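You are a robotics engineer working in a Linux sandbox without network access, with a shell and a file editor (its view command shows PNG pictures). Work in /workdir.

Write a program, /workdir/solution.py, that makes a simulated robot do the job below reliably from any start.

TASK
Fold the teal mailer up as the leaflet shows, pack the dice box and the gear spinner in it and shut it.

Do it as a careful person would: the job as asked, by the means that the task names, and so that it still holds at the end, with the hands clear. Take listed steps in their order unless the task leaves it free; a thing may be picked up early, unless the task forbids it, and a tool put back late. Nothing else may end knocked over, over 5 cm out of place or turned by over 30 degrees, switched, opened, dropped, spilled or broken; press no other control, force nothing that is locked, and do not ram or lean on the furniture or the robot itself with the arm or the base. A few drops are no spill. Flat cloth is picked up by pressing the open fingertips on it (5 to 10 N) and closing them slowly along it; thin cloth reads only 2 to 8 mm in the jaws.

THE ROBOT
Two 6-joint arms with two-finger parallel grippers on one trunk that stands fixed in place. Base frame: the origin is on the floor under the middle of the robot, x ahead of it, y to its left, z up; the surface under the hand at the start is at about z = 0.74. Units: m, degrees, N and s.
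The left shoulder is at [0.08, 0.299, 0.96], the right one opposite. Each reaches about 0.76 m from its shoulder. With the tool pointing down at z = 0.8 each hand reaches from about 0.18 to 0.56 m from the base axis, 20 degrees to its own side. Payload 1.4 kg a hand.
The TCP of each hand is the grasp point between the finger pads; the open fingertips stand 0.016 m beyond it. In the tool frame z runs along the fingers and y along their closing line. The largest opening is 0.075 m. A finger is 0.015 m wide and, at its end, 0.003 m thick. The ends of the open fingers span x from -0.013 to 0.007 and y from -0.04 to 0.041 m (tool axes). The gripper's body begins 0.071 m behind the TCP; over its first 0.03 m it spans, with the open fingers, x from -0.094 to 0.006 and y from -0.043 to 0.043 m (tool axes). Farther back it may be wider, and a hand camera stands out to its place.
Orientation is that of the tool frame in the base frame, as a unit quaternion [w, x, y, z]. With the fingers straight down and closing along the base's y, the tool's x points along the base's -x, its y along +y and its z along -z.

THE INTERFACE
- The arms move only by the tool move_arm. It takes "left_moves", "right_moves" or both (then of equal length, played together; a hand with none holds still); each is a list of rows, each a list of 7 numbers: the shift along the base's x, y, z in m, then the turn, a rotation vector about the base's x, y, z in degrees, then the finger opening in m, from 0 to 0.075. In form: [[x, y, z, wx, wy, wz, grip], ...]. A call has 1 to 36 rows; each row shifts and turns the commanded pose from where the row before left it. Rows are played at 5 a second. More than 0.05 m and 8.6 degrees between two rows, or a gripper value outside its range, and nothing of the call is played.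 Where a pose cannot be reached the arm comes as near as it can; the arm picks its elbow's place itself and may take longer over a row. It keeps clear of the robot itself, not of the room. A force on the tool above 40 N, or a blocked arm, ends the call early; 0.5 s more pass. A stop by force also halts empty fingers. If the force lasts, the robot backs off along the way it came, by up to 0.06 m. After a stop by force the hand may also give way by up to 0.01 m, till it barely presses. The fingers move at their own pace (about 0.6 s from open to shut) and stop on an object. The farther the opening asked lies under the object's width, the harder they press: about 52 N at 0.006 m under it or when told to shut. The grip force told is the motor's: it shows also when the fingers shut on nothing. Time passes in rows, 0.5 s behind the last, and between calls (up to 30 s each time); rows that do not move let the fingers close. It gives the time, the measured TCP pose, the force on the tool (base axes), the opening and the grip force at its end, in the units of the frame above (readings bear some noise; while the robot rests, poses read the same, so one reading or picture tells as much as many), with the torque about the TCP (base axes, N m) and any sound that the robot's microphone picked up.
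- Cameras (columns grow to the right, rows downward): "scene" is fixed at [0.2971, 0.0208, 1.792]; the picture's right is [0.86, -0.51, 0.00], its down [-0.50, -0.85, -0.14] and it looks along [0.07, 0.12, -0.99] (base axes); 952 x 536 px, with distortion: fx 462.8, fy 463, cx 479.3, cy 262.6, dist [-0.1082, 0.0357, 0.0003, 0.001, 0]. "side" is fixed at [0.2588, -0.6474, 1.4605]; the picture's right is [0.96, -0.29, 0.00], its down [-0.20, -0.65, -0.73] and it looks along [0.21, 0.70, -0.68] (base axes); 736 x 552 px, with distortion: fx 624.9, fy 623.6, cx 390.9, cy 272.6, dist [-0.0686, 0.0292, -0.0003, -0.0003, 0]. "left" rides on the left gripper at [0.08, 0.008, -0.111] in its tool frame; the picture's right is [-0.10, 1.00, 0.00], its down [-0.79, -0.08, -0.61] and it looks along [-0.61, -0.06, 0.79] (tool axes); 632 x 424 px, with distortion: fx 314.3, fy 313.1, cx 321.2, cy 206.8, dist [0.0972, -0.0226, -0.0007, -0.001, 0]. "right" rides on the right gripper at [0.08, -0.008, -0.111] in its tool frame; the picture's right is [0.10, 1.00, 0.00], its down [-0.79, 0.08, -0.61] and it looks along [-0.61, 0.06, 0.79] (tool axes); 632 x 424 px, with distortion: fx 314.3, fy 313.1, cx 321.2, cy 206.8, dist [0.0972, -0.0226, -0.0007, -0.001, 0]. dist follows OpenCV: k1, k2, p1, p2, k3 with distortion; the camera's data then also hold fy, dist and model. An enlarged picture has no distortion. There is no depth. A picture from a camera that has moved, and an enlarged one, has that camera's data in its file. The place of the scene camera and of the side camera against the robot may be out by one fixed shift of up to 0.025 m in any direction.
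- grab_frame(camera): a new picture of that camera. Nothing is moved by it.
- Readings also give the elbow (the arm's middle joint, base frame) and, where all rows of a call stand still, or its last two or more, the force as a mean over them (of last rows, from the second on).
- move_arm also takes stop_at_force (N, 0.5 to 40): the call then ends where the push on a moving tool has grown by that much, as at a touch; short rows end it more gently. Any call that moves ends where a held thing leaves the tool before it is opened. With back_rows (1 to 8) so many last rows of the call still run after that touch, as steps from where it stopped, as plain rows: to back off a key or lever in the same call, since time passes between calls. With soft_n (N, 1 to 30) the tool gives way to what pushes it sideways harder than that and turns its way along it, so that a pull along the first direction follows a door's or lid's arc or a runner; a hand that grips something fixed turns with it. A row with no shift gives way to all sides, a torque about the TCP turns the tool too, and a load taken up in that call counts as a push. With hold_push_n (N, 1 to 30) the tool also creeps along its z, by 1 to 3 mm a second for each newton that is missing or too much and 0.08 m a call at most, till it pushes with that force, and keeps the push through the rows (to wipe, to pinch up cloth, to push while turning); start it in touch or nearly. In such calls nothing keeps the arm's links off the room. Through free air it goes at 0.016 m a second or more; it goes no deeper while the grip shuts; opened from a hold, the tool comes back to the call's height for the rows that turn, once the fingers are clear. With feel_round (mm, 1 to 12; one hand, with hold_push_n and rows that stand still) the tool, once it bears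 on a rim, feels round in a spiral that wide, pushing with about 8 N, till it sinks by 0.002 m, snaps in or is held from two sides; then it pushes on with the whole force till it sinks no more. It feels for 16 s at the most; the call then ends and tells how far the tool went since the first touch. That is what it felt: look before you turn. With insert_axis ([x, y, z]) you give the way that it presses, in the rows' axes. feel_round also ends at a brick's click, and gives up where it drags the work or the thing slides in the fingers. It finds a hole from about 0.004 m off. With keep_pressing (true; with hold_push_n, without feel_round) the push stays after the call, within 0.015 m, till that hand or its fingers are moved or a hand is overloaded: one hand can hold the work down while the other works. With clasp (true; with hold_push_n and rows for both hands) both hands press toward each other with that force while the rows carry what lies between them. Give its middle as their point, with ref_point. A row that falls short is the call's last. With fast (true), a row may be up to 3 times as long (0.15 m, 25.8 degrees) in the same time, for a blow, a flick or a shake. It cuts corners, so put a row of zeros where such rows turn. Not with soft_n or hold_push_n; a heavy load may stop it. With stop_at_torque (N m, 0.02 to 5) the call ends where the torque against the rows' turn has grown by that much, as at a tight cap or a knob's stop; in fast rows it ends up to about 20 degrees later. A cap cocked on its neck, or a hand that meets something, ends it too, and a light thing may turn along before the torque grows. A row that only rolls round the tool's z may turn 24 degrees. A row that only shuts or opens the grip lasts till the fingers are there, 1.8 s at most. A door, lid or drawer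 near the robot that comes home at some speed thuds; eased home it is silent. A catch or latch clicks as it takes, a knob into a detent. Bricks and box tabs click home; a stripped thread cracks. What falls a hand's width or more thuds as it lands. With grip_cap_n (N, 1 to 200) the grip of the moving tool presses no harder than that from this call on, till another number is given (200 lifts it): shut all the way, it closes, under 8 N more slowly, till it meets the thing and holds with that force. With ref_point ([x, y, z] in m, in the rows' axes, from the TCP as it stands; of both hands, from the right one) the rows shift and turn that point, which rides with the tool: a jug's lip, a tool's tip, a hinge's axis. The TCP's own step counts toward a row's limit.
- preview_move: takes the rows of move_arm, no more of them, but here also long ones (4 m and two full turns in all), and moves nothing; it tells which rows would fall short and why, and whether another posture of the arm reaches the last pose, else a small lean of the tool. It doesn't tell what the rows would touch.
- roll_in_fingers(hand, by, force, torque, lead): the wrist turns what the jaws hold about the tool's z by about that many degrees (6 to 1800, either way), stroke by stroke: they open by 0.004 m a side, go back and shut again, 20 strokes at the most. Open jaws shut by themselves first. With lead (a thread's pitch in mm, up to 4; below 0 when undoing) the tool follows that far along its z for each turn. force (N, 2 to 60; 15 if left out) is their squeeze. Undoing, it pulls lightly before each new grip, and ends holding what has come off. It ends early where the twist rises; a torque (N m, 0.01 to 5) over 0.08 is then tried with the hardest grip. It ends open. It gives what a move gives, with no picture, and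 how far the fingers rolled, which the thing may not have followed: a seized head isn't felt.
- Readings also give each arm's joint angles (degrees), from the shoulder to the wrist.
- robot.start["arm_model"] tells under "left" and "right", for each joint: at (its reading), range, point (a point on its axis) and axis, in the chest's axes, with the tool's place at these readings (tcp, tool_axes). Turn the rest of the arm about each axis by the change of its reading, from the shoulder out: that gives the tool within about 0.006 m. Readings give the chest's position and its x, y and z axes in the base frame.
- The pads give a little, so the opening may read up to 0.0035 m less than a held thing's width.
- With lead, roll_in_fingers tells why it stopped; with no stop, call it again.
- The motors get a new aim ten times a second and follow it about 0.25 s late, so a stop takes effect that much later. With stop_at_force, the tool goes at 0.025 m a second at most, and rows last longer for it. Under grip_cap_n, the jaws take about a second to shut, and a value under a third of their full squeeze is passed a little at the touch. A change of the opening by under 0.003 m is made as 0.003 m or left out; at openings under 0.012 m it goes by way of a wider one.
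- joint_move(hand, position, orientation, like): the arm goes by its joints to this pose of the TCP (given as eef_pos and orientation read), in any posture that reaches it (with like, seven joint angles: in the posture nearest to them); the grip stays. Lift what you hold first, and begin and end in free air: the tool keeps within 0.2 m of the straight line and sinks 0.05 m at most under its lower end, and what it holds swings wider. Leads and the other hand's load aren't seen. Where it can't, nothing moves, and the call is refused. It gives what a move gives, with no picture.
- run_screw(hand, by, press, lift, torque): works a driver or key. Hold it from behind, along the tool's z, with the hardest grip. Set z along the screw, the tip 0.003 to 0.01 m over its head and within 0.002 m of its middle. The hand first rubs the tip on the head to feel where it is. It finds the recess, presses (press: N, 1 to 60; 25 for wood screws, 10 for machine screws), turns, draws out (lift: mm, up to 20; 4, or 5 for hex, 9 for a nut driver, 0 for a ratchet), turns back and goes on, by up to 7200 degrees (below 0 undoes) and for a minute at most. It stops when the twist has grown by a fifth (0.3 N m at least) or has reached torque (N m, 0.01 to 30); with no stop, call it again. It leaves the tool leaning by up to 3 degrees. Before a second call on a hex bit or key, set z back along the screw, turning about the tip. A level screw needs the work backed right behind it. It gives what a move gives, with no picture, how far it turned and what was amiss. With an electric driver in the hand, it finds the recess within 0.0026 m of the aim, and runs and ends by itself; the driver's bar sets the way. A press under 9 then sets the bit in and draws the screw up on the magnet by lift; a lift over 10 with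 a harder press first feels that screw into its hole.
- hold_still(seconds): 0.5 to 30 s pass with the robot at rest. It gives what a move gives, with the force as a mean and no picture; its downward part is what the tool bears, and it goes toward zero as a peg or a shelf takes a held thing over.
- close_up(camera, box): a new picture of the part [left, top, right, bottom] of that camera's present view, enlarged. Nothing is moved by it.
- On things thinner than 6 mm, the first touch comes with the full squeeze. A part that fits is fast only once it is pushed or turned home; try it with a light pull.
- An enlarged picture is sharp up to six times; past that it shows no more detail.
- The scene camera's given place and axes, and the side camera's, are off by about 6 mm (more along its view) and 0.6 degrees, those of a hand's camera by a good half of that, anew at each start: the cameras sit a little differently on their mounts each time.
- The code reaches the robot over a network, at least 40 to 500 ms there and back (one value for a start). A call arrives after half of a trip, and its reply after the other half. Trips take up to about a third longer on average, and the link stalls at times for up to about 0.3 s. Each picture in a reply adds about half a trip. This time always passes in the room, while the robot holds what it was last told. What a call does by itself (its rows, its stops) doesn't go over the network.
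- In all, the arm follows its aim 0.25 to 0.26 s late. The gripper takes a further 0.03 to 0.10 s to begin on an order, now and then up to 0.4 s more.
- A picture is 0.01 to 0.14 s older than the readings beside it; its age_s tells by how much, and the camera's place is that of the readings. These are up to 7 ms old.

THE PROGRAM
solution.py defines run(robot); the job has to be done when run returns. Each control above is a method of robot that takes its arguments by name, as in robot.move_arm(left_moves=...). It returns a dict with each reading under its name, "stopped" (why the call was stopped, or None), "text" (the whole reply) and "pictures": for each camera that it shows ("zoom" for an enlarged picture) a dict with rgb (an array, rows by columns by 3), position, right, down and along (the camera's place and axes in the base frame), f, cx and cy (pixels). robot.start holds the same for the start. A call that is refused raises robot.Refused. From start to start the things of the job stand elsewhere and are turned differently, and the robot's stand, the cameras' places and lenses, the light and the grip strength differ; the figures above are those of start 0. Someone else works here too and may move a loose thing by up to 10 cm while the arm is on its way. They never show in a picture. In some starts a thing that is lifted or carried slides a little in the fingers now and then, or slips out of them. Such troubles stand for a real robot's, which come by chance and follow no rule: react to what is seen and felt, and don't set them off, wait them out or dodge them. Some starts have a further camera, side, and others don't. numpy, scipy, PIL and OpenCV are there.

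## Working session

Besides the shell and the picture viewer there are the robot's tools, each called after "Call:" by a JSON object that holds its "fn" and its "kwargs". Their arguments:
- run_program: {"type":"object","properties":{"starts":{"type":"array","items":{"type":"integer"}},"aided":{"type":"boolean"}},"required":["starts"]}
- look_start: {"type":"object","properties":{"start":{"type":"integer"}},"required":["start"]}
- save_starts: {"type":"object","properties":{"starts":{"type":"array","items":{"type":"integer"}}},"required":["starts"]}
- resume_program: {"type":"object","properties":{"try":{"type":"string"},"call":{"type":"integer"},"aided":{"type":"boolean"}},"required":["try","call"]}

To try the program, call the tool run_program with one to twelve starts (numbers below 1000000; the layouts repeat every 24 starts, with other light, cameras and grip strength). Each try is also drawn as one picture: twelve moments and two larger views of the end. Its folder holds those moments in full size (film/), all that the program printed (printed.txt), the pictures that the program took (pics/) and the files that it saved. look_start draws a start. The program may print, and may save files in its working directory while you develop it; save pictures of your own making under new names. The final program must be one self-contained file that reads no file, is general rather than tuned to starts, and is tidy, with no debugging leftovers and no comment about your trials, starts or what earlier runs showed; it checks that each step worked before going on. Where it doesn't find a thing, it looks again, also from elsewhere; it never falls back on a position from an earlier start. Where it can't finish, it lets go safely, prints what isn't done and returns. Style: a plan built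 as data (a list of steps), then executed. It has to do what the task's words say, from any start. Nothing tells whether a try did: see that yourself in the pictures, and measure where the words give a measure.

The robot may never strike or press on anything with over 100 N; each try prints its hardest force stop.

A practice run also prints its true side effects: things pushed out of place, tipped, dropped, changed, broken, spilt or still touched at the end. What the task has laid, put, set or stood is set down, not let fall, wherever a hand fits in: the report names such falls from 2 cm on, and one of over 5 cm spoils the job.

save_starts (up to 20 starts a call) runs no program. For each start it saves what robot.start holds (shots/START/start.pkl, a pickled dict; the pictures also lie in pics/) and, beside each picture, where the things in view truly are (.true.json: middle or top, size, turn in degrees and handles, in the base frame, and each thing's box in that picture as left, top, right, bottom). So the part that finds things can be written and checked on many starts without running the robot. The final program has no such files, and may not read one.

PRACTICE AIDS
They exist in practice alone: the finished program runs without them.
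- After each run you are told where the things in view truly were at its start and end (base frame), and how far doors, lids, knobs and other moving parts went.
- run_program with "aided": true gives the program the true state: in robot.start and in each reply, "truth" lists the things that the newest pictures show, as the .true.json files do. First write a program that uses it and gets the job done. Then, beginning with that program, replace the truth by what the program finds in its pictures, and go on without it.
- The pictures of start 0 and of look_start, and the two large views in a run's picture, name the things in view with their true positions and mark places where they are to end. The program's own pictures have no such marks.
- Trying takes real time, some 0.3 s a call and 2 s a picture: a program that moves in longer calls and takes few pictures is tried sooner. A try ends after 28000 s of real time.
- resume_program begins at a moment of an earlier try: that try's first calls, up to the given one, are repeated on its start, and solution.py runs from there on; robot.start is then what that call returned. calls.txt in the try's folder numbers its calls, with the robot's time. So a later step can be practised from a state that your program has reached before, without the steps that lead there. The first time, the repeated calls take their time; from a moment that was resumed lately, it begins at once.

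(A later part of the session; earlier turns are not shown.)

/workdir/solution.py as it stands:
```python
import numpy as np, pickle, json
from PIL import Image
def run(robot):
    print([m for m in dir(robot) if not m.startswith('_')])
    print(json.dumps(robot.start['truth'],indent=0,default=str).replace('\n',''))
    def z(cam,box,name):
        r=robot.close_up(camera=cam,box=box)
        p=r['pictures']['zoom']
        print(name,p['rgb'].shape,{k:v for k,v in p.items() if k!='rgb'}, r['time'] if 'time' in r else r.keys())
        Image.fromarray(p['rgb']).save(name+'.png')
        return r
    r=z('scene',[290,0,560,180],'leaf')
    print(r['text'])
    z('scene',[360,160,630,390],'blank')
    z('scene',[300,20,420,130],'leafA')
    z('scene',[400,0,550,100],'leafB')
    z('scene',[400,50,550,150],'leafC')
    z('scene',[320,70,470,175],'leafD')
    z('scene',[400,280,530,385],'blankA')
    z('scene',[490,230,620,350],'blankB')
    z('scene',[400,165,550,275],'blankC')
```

View /workdir/tmp/a.png

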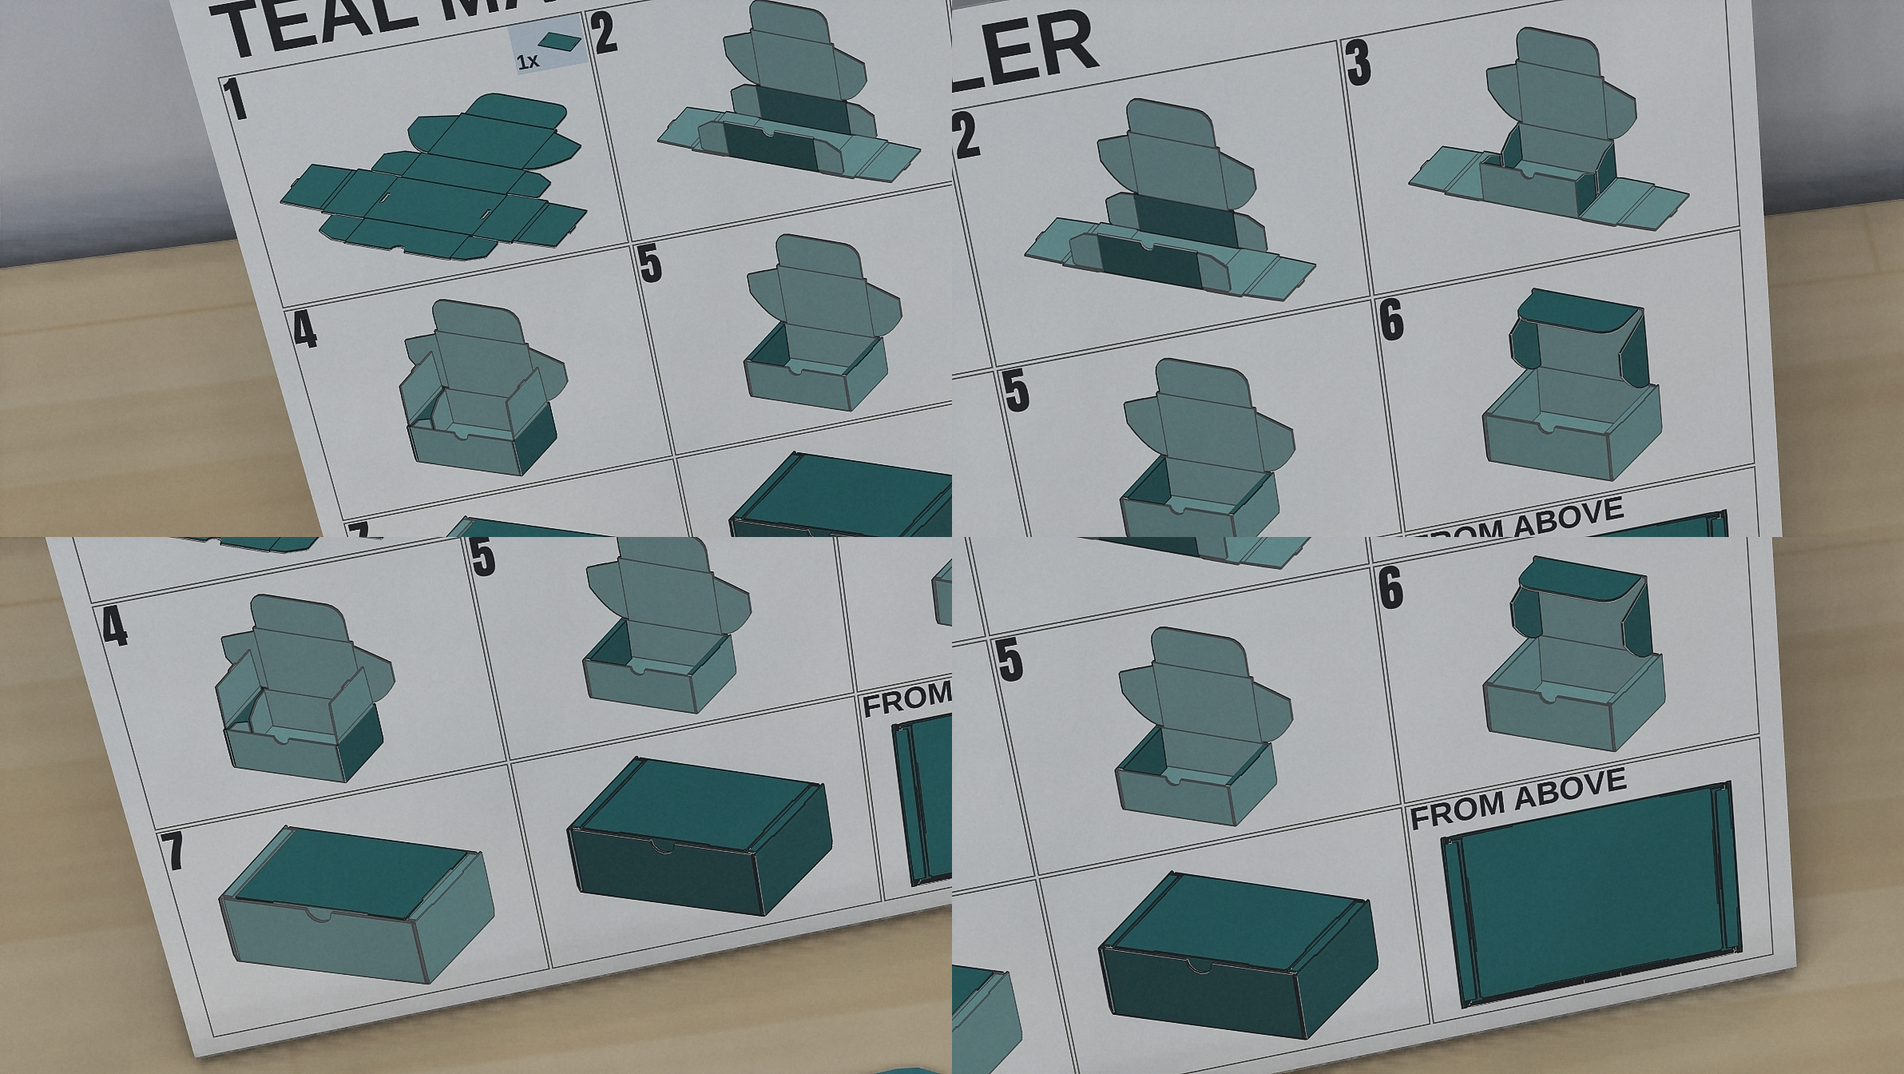

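View /workdir/tmp/b.png

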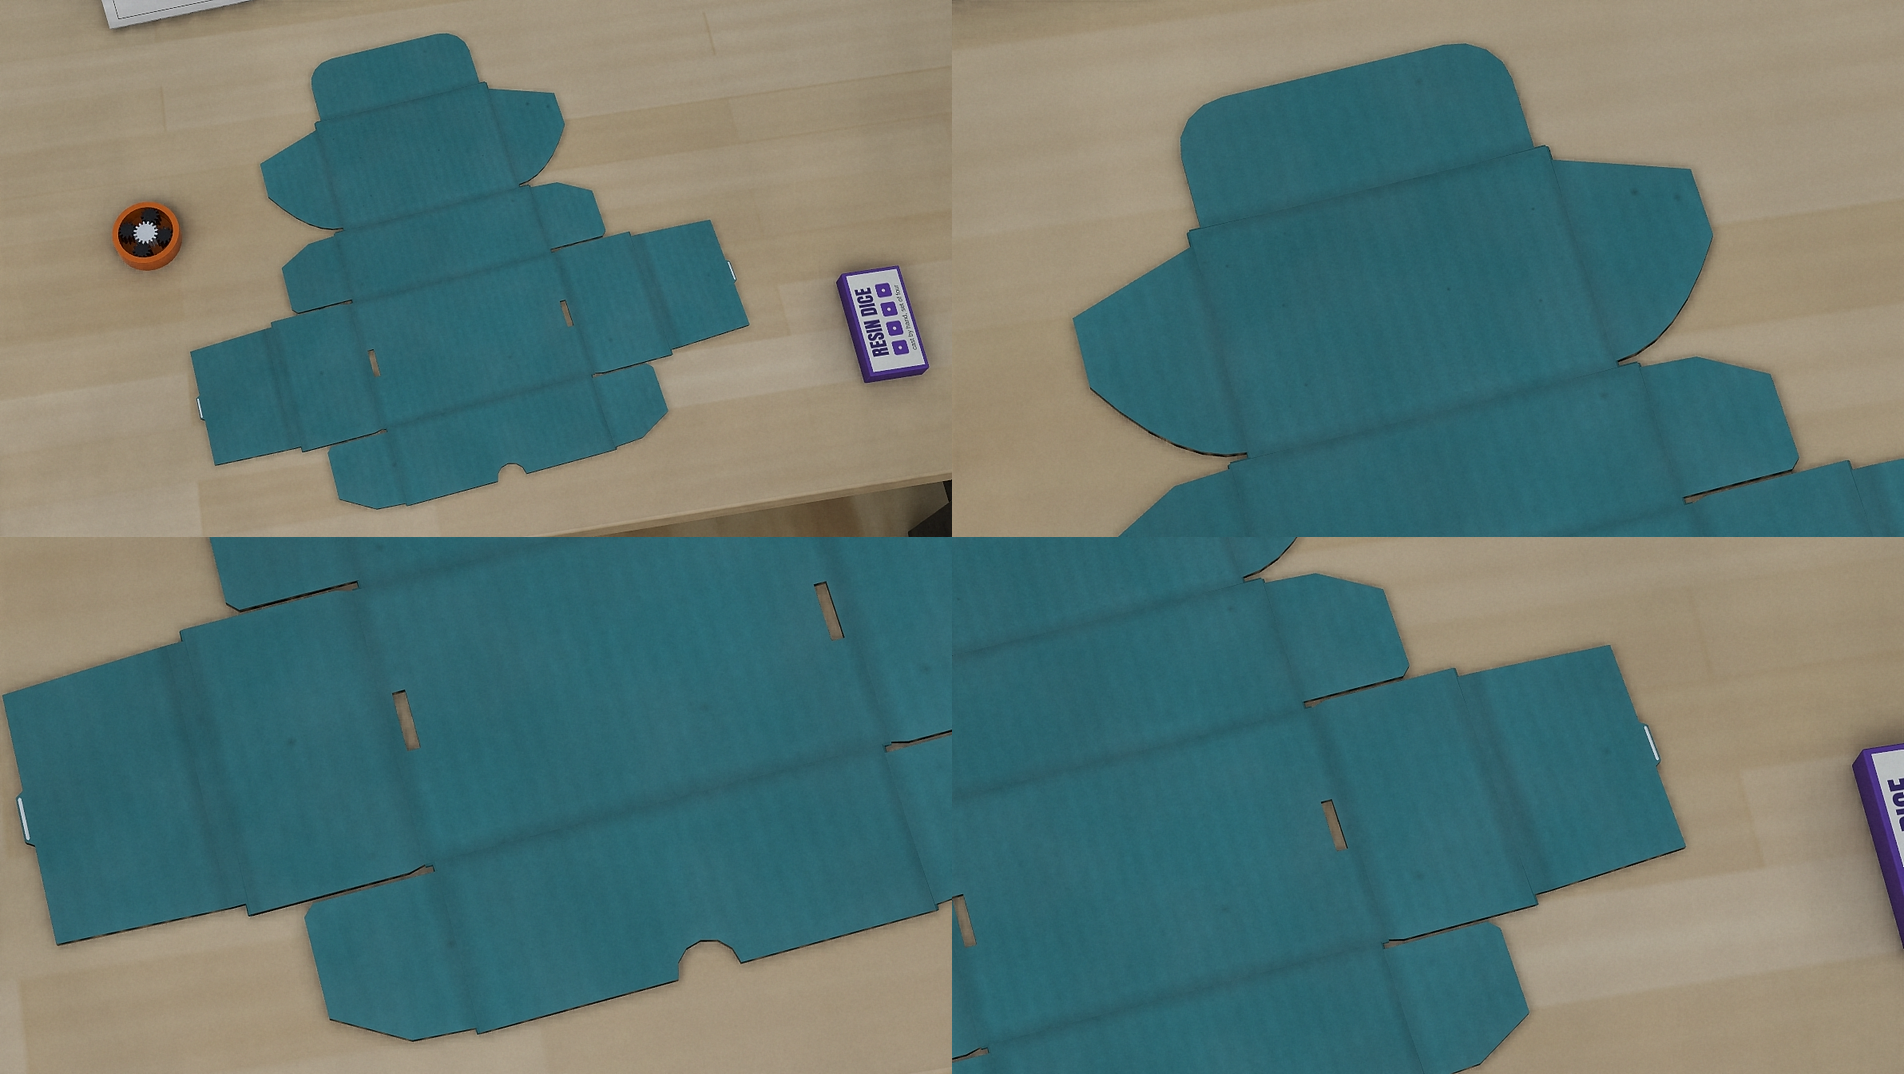

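```bash
cd /workdir; cat > tmp/geo.py <<'E'
import pickle, cv2, numpy as np, json, collections
acc=collections.defaultdict(lambda: collections.defaultdict(list))
for s in range(40):
    T={}
    for c in ['scene','side','left','right']:
        for t in json.load(open(f'shots/{s}/pics/000_{c}.true.json'))['things']: T[t['name']]=t
    m=T['teal mailer']; a=np.radians(m['yaw']); R=np.array([[np.cos(a),-np.sin(a),0],[np.sin(a),np.cos(a),0],[0,0,1]]); c=np.array(m['centre']); c[2]=0.74
    for n,t in T.items():
        if 'pivot' in t:
            acc[n]['pivot'].append((np.array(t['pivot'])-c)@R); acc[n]['centre'].append((np.array(t['centre'])-c)@R); acc[n]['axis'].append(np.array(t['axis'])@R)
            acc[n]['so'].append(t['shut_open'])
            if 'handles' in t: acc[n]['handle'].append((np.array(t['handles'][0])-c)@R)
        elif n not in('teal mailer','dice box','gear spinner','teal mailer inside'): print(s,t)
for n in sorted(acc):
    print(n,len(acc[n]['pivot']),{k:np.round(np.mean(v,0)*(1000 if k in('pivot','centre','handle') else 1),1).tolist() for k,v in acc[n].items()})
E
python3 tmp/geo.py
cat > tmp/rect.py <<'E'
import cv2,numpy as np,json
def rect(path,c,yaw,z,ext,s):
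    J=json.load(open(path+'.json')); im=cv2.imread(path+'.png')
    a=np.radians(yaw); ex=np.array([np.cos(a),np.sin(a),0]); ey=np.array([-np.sin(a),np.cos(a),0])
    u=np.arange(ext[0],ext[1],s); v=np.arange(ext[3],ext[2],-s)
    U,V=np.meshgrid(u,v)
    P=np.array([c[0],c[1],z])+U[...,None]*ex+V[...,None]*ey-np.array(J['position'])
    d=P@J['along']; x=P@J['right']/d*J['f']+J['cx']; y=P@J['down']/d*J['f']+J['cy']
    return cv2.remap(im,x.astype('f4'),y.astype('f4'),cv2.INTER_CUBIC)
ext=(-0.225,0.225,-0.125,0.285); s=0.00025
o=rect('runs/003_start12/pics/002_zoom',(0.489,-0.047),-84,0.743,ext,s)
for k in (7,8,9):
    b=rect(f'runs/003_start12/pics/00{k}_zoom',(0.489,-0.047),-84,0.743,ext,s)
    m=cv2.erode((b.sum(2)>0).astype('u1'),np.ones((9,9)))>0
    o[m]=b[m]
cv2.imwrite('tmp/rect.png',o)
E
python3 tmp/rect.py
```

```text
teal mailer back wall 33 {'pivot': [0.2, 51.5, 1.0], 'centre': [0.0, 82.2, 1.0], 'axis': [1.0, -0.0, 0.0], 'so': [90.0, 0.0]}
teal mailer front wall 32 {'pivot': [-0.0, -51.5, 1.0], 'centre': [-0.1, -81.7, 1.0], 'axis': [-1.0, 0.0, 0.0], 'so': [90.0, 0.0]}
teal mailer left back ear 28 {'pivot': [-79.9, 82.9, 1.0], 'centre': [-102.4, 80.6, 1.0], 'axis': [0.0, 1.0, 0.0], 'so': [90.0, 0.0], 'handle': [-119.3, 77.0, 1.0]}
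teal mailer left front ear 35 {'pivot': [-79.9, -82.7, 1.0], 'centre': [-102.5, -80.5, 1.0], 'axis': [0.0, 1.0, 0.0], 'so': [90.0, 0.0], 'handle': [-119.4, -76.6, 1.0]}
teal mailer left inner wall 34 {'pivot': [-151.1, 0.0, 1.0], 'centre': [-181.0, 0.1, 1.0], 'axis': [0.0, 1.0, 0.0], 'so': [90.0, 0.0], 'handle': [-203.2, 0.1, 1.0]}
teal mailer left lid wing 14 {'pivot': [-72.0, 160.9, 1.0], 'centre': [-94.3, 162.8, 1.0], 'axis': [0.0, 1.0, 0.0], 'so': [90.0, 0.0], 'handle': [-115.9, 172.8, 1.0]}
teal mailer left outer wall 34 {'pivot': [-83.3, 0.0, 1.0], 'centre': [-114.0, 0.1, 1.0], 'axis': [0.0, 1.0, 0.0], 'so': [90.0, 0.0]}
teal mailer left wall top 33 {'pivot': [-144.4, 0.2, 1.0], 'centre': [-147.9, 0.1, 1.0], 'axis': [0.0, 1.0, 0.0], 'so': [90.0, 0.0]}
teal mailer lid 15 {'pivot': [-0.0, 112.5, 1.0], 'centre': [0.0, 162.6, 1.0], 'axis': [1.0, -0.0, 0.0], 'so': [90.0, 0.0]}
teal mailer right back ear 27 {'pivot': [79.9, 82.7, 1.0], 'centre': [102.6, 80.5, 1.0], 'axis': [-0.0, -1.0, 0.0], 'so': [90.0, 0.0], 'handle': [119.5, 76.6, 1.0]}
teal mailer right front ear 31 {'pivot': [79.7, -82.6, 1.0], 'centre': [102.4, -80.6, 1.0], 'axis': [-0.0, -1.0, 0.0], 'so': [90.0, 0.0], 'handle': [119.3, -76.9, 1.0]}
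teal mailer right inner wall 28 {'pivot': [151.0, -0.2, 1.0], 'centre': [180.8, -0.2, 1.0], 'axis': [-0.0, -1.0, 0.0], 'so': [90.0, 0.0], 'handle': [203.2, -0.1, 1.0]}
teal mailer right lid wing 10 {'pivot': [72.2, 160.8, 1.0], 'centre': [94.3, 162.5, 1.0], 'axis': [0.0, -1.0, 0.0], 'so': [90.0, 0.0], 'handle': [115.9, 172.4, 1.0]}
teal mailer right outer wall 29 {'pivot': [83.3, -0.1, 1.0], 'centre': [113.9, -0.1, 1.0], 'axis': [-0.0, -1.0, 0.0], 'so': [90.0, 0.0]}
teal mailer right wall top 26 {'pivot': [144.3, -0.1, 1.0], 'centre': [147.8, -0.1, 1.0], 'axis': [-0.0, -1.0, 0.0], 'so': [90.0, 0.0]}
teal mailer tuck flap 7 {'pivot': [-0.2, 212.1, 1.0], 'centre': [-0.2, 239.2, 1.0], 'axis': [1.0, 0.0, 0.0], 'so': [90.0, 0.0], 'handle': [-0.4, 258.3, 1.0]}
```

View /workdir/tmp/rect.png

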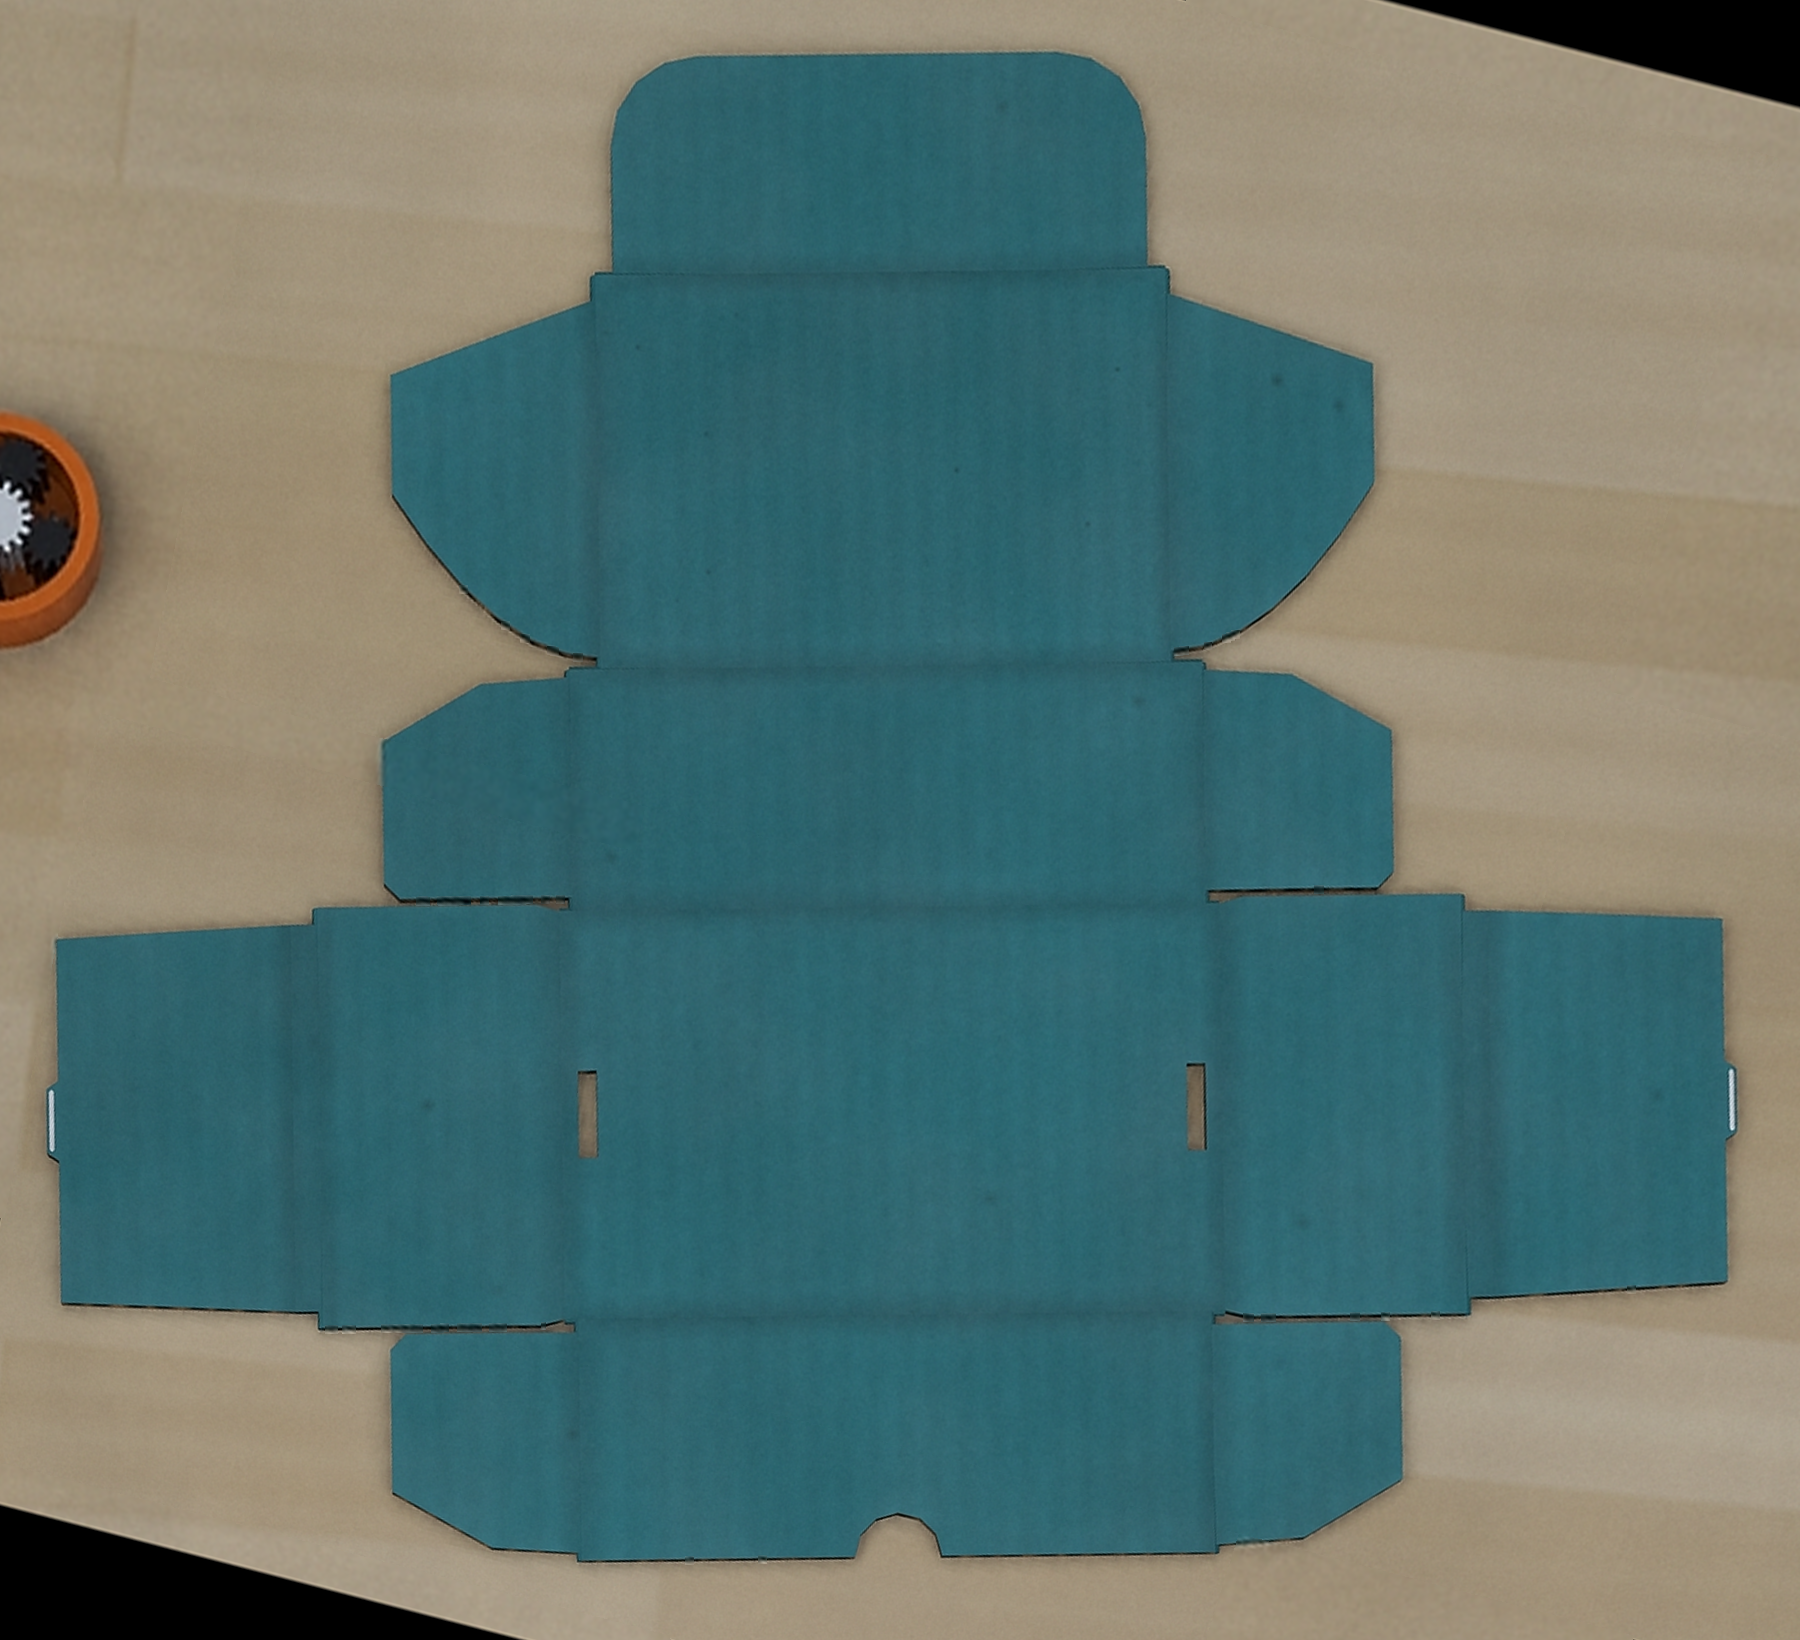

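```bash
cd /workdir; mkdir -p dev exp
cat > dev/lib0.py <<'E'
import numpy as np, pickle, json, time
from scipy.spatial.transform import Rotation as Rot
from PIL import Image
np.set_printoptions(precision=4, suppress=True, linewidth=200)
def quat2R(q): return Rot.from_quat([q[1],q[2],q[3],q[0]]).as_matrix()
def rv(v): return Rot.from_rotvec(np.radians(v)).as_matrix()
def logR(R): return np.degrees(Rot.from_matrix(R).as_rotvec())
DOWN=np.diag([-1.,1,-1])
class Bot:
    def __init__(s,robot):
        s.r=robot; s.last=robot.start
        s.cmd={h:[np.array(robot.start[h+'_eef_pos']),quat2R(robot.start[h+'_orientation']),robot.start[h+'_width']] for h in('left','right')}
        for h in s.cmd: s.cmd[h][2]=min(s.cmd[h][2],0.075)
    def pose(s,h): return np.array(s.last[h+'_eef_pos']),quat2R(s.last[h+'_orientation'])
    def rows(s,h,p,R,g,step,dstep=8.0):
        p0,R0,g0=s.cmd[h]
        p=p0 if p is None else np.array(p,float); R=R0 if R is None else R; g=g0 if g is None else g
        w=logR(R@R0.T); n=max(1,int(np.ceil(max(np.linalg.norm(p-p0)/step,np.linalg.norm(w)/dstep))))
        s.cmd[h]=[p,R,g]
        return [[*((p-p0)/n),*(w/n),g]]*n
    def go(s,step=0.04,**kw):
        rows={h:sum([s.rows(h,*t,step) for t in (kw[h] if isinstance(kw[h],list) else [kw[h]])],[]) for h in('left','right') if h in kw}
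        opt={k:v for k,v in kw.items() if k not in rows}
        n=max(len(v) for v in rows.values())
        for h in rows: rows[h]+= [[0]*6+[s.cmd[h][2]]]*(n-len(rows[h]))
        for i in range(0,n,36):
            s.last=s.r.move_arm(**{h+'_moves':[[float(x) for x in r] for r in v[i:i+36]] for h,v in rows.items()},**opt)
            if s.last['stopped']: print('STOPPED',s.last['stopped']); break
        return s.last
    def show(s,h,tag=''):
        p,R=s.pose(h); print(tag,h,'t',s.last['time'],'p',p,'err mm',((p-s.cmd[h][0])*1000).round(1),'rot',logR(R@s.cmd[h][1].T).round(1),'F',s.last[h+'_force'],'w',s.last[h+'_width'],'q',s.last[h+'_joint angles'])
    def zoomat(s,cam,P,half,name=None):
        c=s.r.start['pictures'][cam] if cam in s.r.start.get('pictures',{}) else s.cams[cam]
        d=np.array(P)-c['position']; z=d@c['along']; x=d@c['right']/z; y=d@c['down']/z; r2=x*x+y*y; k=1+c['dist'][0]*r2+c['dist'][1]*r2*r2
        u=c['cx']+c['f']*x*k; v=c['cy']+c['fy']*y*k; hp=half*c['f']/z
        H,W=c['rgb'].shape[:2]
        r=s.r.close_up(camera=cam,box=[int(max(0,u-hp)),int(max(0,v-hp)),int(min(W,u+hp)),int(min(H,v+hp))])
        if name: Image.fromarray(r['pictures']['zoom']['rgb']).save(name+'.png')
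        return r
E
cat > exp/e1.py <<'E'
def run(robot):
    b=Bot(robot)
    t=time.time()
    r=b.go(right=([0.36,-0.15,0.90],DOWN,None)); print(r['text']); print(list(r.keys()), list(r['pictures'].keys()), time.time()-t)
    b.show('right')
    def views(n):
        p,R=b.pose('right'); b.zoomat('side',p-R[:,2]*0.05,0.11,n+'_side'); b.zoomat('scene',p-R[:,2]*0.05,0.11,n+'_scene')
    views('a')
    r=b.go(right=([0.40,-0.10,0.90],rv([40,0,0])@DOWN,None)); b.show('right'); views('b')
    r=b.go(right=(None,None,0.0)); b.show('right'); views('c')
    r=b.go(right=([0.45,-0.10,0.90],rv([0,-70,0])@DOWN,0.075)); b.show('right'); views('d')
    r=b.go(right=(None,None,0.0)); b.show('right'); views('e')
    r=b.go(right=([0.45,-0.10,0.90],rv([0,-70,0])@rv([0,0,90])@DOWN,0.075)); b.show('right'); views('f')
    r=robot.grab_frame(camera='right'); print(r['text'], r.keys())
    r=robot.preview_move(right_moves=[[0.5,0,0,0,0,0,0.07]]); print(r)
    r=robot.hold_still(seconds=0.5); print(r['text'], r.keys())
    print(time.time()-t)
E
cat dev/lib0.py exp/e1.py > solution.py
```

```text
(no output)
```

Call:
{"fn": "run_program", "kwargs": {"starts": [12], "aided": true}}

```text
start 12: the program ran to its end; ended at 20 s after 21 calls; force stops 0; side effects: none; picture: runs/004_start12/film.png
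truly, at the start (base frame, m): teal mailer middle [0.489, -0.047, 0.741], turned -84.0 degrees; dice box middle [0.449, -0.359, 0.749], turned 0.0 degrees; teal mailer inside top [0.493, -0.046, 0.743], turned -84.0 degrees; gear spinner middle [0.61, 0.191, 0.748], turned -107.0 degrees; teal mailer left inner wall middle [0.469, 0.133, 0.741], turned to -0.0 degrees (shut 90.0, open 0.0); teal mailer left wall top middle [0.473, 0.1, 0.741], turned to -0.0 degrees (shut 90.0, open 0.0); teal mailer right inner wall middle [0.508, -0.227, 0.741], turned to -0.0 degrees (shut 90.0, open 0.0)
truly, at the end (base frame, m): teal mailer middle [0.489, -0.047, 0.741], turned -84.0 degrees; dice box middle [0.449, -0.359, 0.749], turned 0.0 degrees; teal mailer inside top [0.493, -0.046, 0.743], turned -84.0 degrees; gear spinner middle [0.61, 0.191, 0.748], turned -107.0 degrees; teal mailer front wall middle [0.408, -0.056, 0.741], turned to 0.0 degrees (shut 90.0, open 0.0); teal mailer right front ear middle [0.42, -0.158, 0.741], turned to -0.0 degrees (shut 90.0, open 0.0); teal mailer right outer wall middle [0.501, -0.16, 0.741], turned to -0.0 degrees (shut 90.0, open 0.0); teal mailer right wall top middle [0.505, -0.194, 0.741], turned to -0.0 degrees (shut 90.0, open 0.0); teal mailer back wall middle [0.57, -0.038, 0.741], turned to -0.0 degrees (shut 90.0, open 0.0); teal mailer right back ear middle [0.58, -0.14, 0.741], turned to 0.0 degrees (shut 90.0, open 0.0); teal mailer right inner wall middle [0.508, -0.227, 0.741], turned to -0.0 degrees (shut 90.0, open 0.0); teal mailer left front ear middle [0.397, 0.046, 0.741], turned to -0.0 degrees (shut 90.0, open 0.0); teal mailer left outer wall middle [0.476, 0.066, 0.741], turned to -0.0 degrees (shut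 90.0, open 0.0); teal mailer left back ear middle [0.558, 0.064, 0.741], turned to 0.0 degrees (shut 90.0, open 0.0); teal mailer left wall top middle [0.473, 0.1, 0.741], turned to -0.0 degrees (shut 90.0, open 0.0); teal mailer right lid wing middle [0.661, -0.123, 0.741], turned to 0.0 degrees (shut 90.0, open 0.0)
truly, parts that move: teal mailer left inner wall turns from 90 (shut) to 0 (open) degrees: -0 at the start, -0 to -0 on the way, -0 at the end; teal mailer left wall top turns from 90 (shut) to 0 (open) degrees: -0 at the start, -0 to -0 on the way, -0 at the end; teal mailer right inner wall turns from 90 (shut) to 0 (open) degrees: -0 at the start, -0 to -0 on the way, -0 at the end; teal mailer right front ear turns from 90 (shut) to 0 (open) degrees: -0 at the start, -0 to -0 on the way, -0 at the end; teal mailer front wall turns from 90 (shut) to 0 (open) degrees: 0 at the start, 0 to 0 on the way, 0 at the end; teal mailer right outer wall turns from 90 (shut) to 0 (open) degrees: -0 at the start, -0 to -0 on the way, -0 at the end; teal mailer right wall top turns from 90 (shut) to 0 (open) degrees: -0 at the start, -0 to -0 on the way, -0 at the end; teal mailer left front ear turns from 90 (shut) to 0 (open) degrees: -0 at the start, -0 to -0 on the way, -0 at the end
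t inner wall', 'centre': [0.508, -0.227, 0.741], 'handles': [[0.511, -0.249, 0.741]], 'moves': 'turns', 'axis': [-0.99, -0.11, 0.0], 'pivot': [0.505, -0.197, 0.741], 'now': -0.0, 'shut_open': [90.0, 0.0]}, {'name': 'teal mailer left front ear', 'centre': [0.397, 0.046, 0.741], 'handles': [[0.399, 0.063, 0.741]], 'moves': 'turns', 'axis': [0.99, 0.11, 0.0], 'pivot': [0.398, 0.024, 0.741], 'now': -0.0, 'shut_open': [90.0, 0.0]}, {'name': 'teal mailer left outer wall', 'centre': [0.476, 0.066, 0.741], 'moves': 'turns', 'axis': [0.99, 0.11, 0.0], 'pivot': [0.48, 0.036, 0.741], 'now': -0.0, 'shut_open': [90.0, 0.0]}, {'name': 'teal mailer left back ear', 'centre': [0.558, 0.064, 0.741], 'handles': [[0.552, 0.08, 0.741]], 'moves': 'turns', 'axis': [0.99, 0.11, 0.0], 'pivot': [0.562, 0.042, 0.741], 'now': 0.0, 'shut_open': [90.0, 0.0]}, {'name': 'teal mailer left wall top', 'centre': [0.473, 0.1, 0.741], 'moves': 'turns', 'axis': [0.99, 0.11, 0.0], 'pivot': [0.473, 0.097, 0.741], 'now': -0.0, 'shut_open': [90.0, 0.0]}, {'name': 'teal mailer right lid wing', 'centre': [0.661, -0.123, 0.741], 'handles': [[0.673, -0.143, 0.741]], 'moves': 'turns', 'axis': [-0.99, -0.11, 0.0], 'pivot': [0.656, -0.101, 0.741], 'now': 0.0, 'shut_open': [90.0, 0.0]}], 'pictures': {}}
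time: 19.4
left_eef_pos: [0.2804, 0.4375, 0.9518]
left_orientation: [-0.003, -0.001, 1.0, 0.003]
left_force: [1.1, -0.8, -0.5]
left_mean force: [0.08, -0.16, -0.06]
left_ft_torque: [-0.01, 0.0, -0.01]
left_width: 0.0749
left_gripper_force: 0.1
left_joint angles: [-27.2, 6.2, 0.0, 104.6, 69.5, 90.5, -27.1]
left_elbow: [0.103, 0.3221, 1.222]
right_eef_pos: [0.4514, -0.0994, 0.9029]
right_orientation: [0.408, -0.578, 0.582, -0.401]
right_force: [0.2, 0.1, 0.7]
right_mean force: [0.5, -0.09, 0.83]
right_ft_torque: [-0.01, 0.01, 0.02]
right_width: 0.0749
right_gripper_force: 0.1
right_joint angles: [46.0, 24.1, 0.0, 134.4, -40.7, 132.2, -69.8]
right_elbow: [0.1491, -0.2079, 1.2009]
chest position: [-0.0, -0.0001, 0.9601]
chest axes: [[1.0, 0.0, 0.0], [0.0, 1.0, 0.0], [0.0, 0.0, 1.0]] dict_keys(['stopped', 'text', 'time', 'left_eef_pos', 'left_orientation', 'left_force', 'left_mean force', 'left_ft_torque', 'left_width', 'left_gripper_force', 'left_joint angles', 'left_elbow', 'right_eef_pos', 'right_orientation', 'right_force', 'right_mean force', 'right_ft_torque', 'right_width', 'right_gripper_force', 'right_joint angles', 'right_elbow', 'chest position', 'chest axes', 'truth', 'pictures'])
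21.613583087921143
```

```bash
cd /workdir; cd runs/004_start12; cut -c1-330 printed.txt | grep -v "^left_\|^right_\|^chest" | head -30; cat calls.txt | cut -c1-100 | head -8; ls pics | head -20; python3 -c "
import cv2,numpy as np,glob
g=lambda n: cv2.imread(n+'.png')[:,150:800]
cv2.imwrite('/workdir/tmp/a.png',np.vstack([np.hstack([cv2.resize(cv2.imread(n+'_side.png'),(640,480)) for n in k]) for k in ('abc','def')]))
cv2.imwrite('/workdir/tmp/b.png',np.vstack([np.hstack([g(n+'_scene') for n in k]) for k in ('abc','def')]))
"
```

```text
time: 2.9
right joints allow a turn about the tool's z of: [90.0, -150.0]
['stopped', 'text', 'time', 'left_eef_pos', 'left_orientation', 'left_force', 'left_ft_torque', 'left_width', 'left_gripper_force', 'left_joint angles', 'left_elbow', 'right_eef_pos', 'right_orientation', 'right_force', 'right_ft_torque', 'right_width', 'right_gripper_force', 'right_joint angles', 'right_elbow', "right joints al
 right t 2.9 p [ 0.359  -0.1498  0.9015] err mm [-1.   0.2  1.5] rot [0.6 0.  0.3] F [-2.7, -1.5, -0.6] w 0.0749 q [23.4, 24.3, 0.0, 92.9, 62.5, 89.5, 23.1]
 right t 5.5 p [ 0.4008 -0.0999  0.9036] err mm [0.8 0.1 3.6] rot [-0.5 -0.6  0. ] F [-2.3, -0.1, 0.1] w 0.0749 q [13.8, 28.0, 0.0, 96.3, 44.1, 52.0, 17.6]
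 right t 7.5 p [ 0.4009 -0.0998  0.9028] err mm [0.9 0.2 2.8] rot [-0.4 -0.6  0. ] F [0.2, 0.2, 0.8] w 0.0 q [13.8, 28.0, 0.0, 96.5, 43.7, 51.8, 17.6]
 right t 11.0 p [ 0.4515 -0.0991  0.9036] err mm [1.5 0.9 3.6] rot [ 0.6 -0.2  0.1] F [-0.1, -1.0, 2.0] w 0.0749 q [38.6, 13.3, 0.0, 137.6, -36.3, 125.6, 15.6]
 right t 13.1 p [ 0.4516 -0.099   0.9034] err mm [1.6 1.  3.4] rot [ 0.7 -0.2  0.2] F [0.0, 0.4, 0.7] w 0.0 q [38.6, 13.3, 0.0, 137.6, -36.4, 125.5, 15.6]
 right t 17.2 p [ 0.4519 -0.0994  0.9034] err mm [1.9 0.6 3.4] rot [ 0.7  0.  -0. ] F [0.6, 0.7, 0.6] w 0.0749 q [46.0, 24.1, 0.0, 134.3, -40.7, 132.2, -69.8]
taken dict_keys(['stopped', 'text', 'taken', 'truth', 'pictures'])
{'stopped': None, 'text': 'right hand would fall short: row 1 (row 1: the arm is stretched; short by 0.182 m and 0.0 degrees; no clear posture reaches the last pose from here)', 'right hand would fall short': 'row 1 (row 1: the arm is stretched; short by 0.182 m and 0.0 degrees; no clear posture reaches the last pose from here)'
time: 19.4
21.613583087921143
1 2.9 s move_arm
2 3.0 s close_up
3 3.4 s close_up
4 5.5 s move_arm
5 5.5 s close_up
6 5.9 s close_up
7 7.5 s move_arm
8 7.6 s close_up
000_left.json
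000_left.png
000_right.json
000_right.png
000_scene.json
000_scene.png
000_side.json
000_side.png
002_zoom.json
002_zoom.png
003_zoom.json
003_zoom.png
006_zoom.json
006_zoom.png
007_zoom.json
007_zoom.png
009_zoom.json
009_zoom.png
010_zoom.json
010_zoom.png
```

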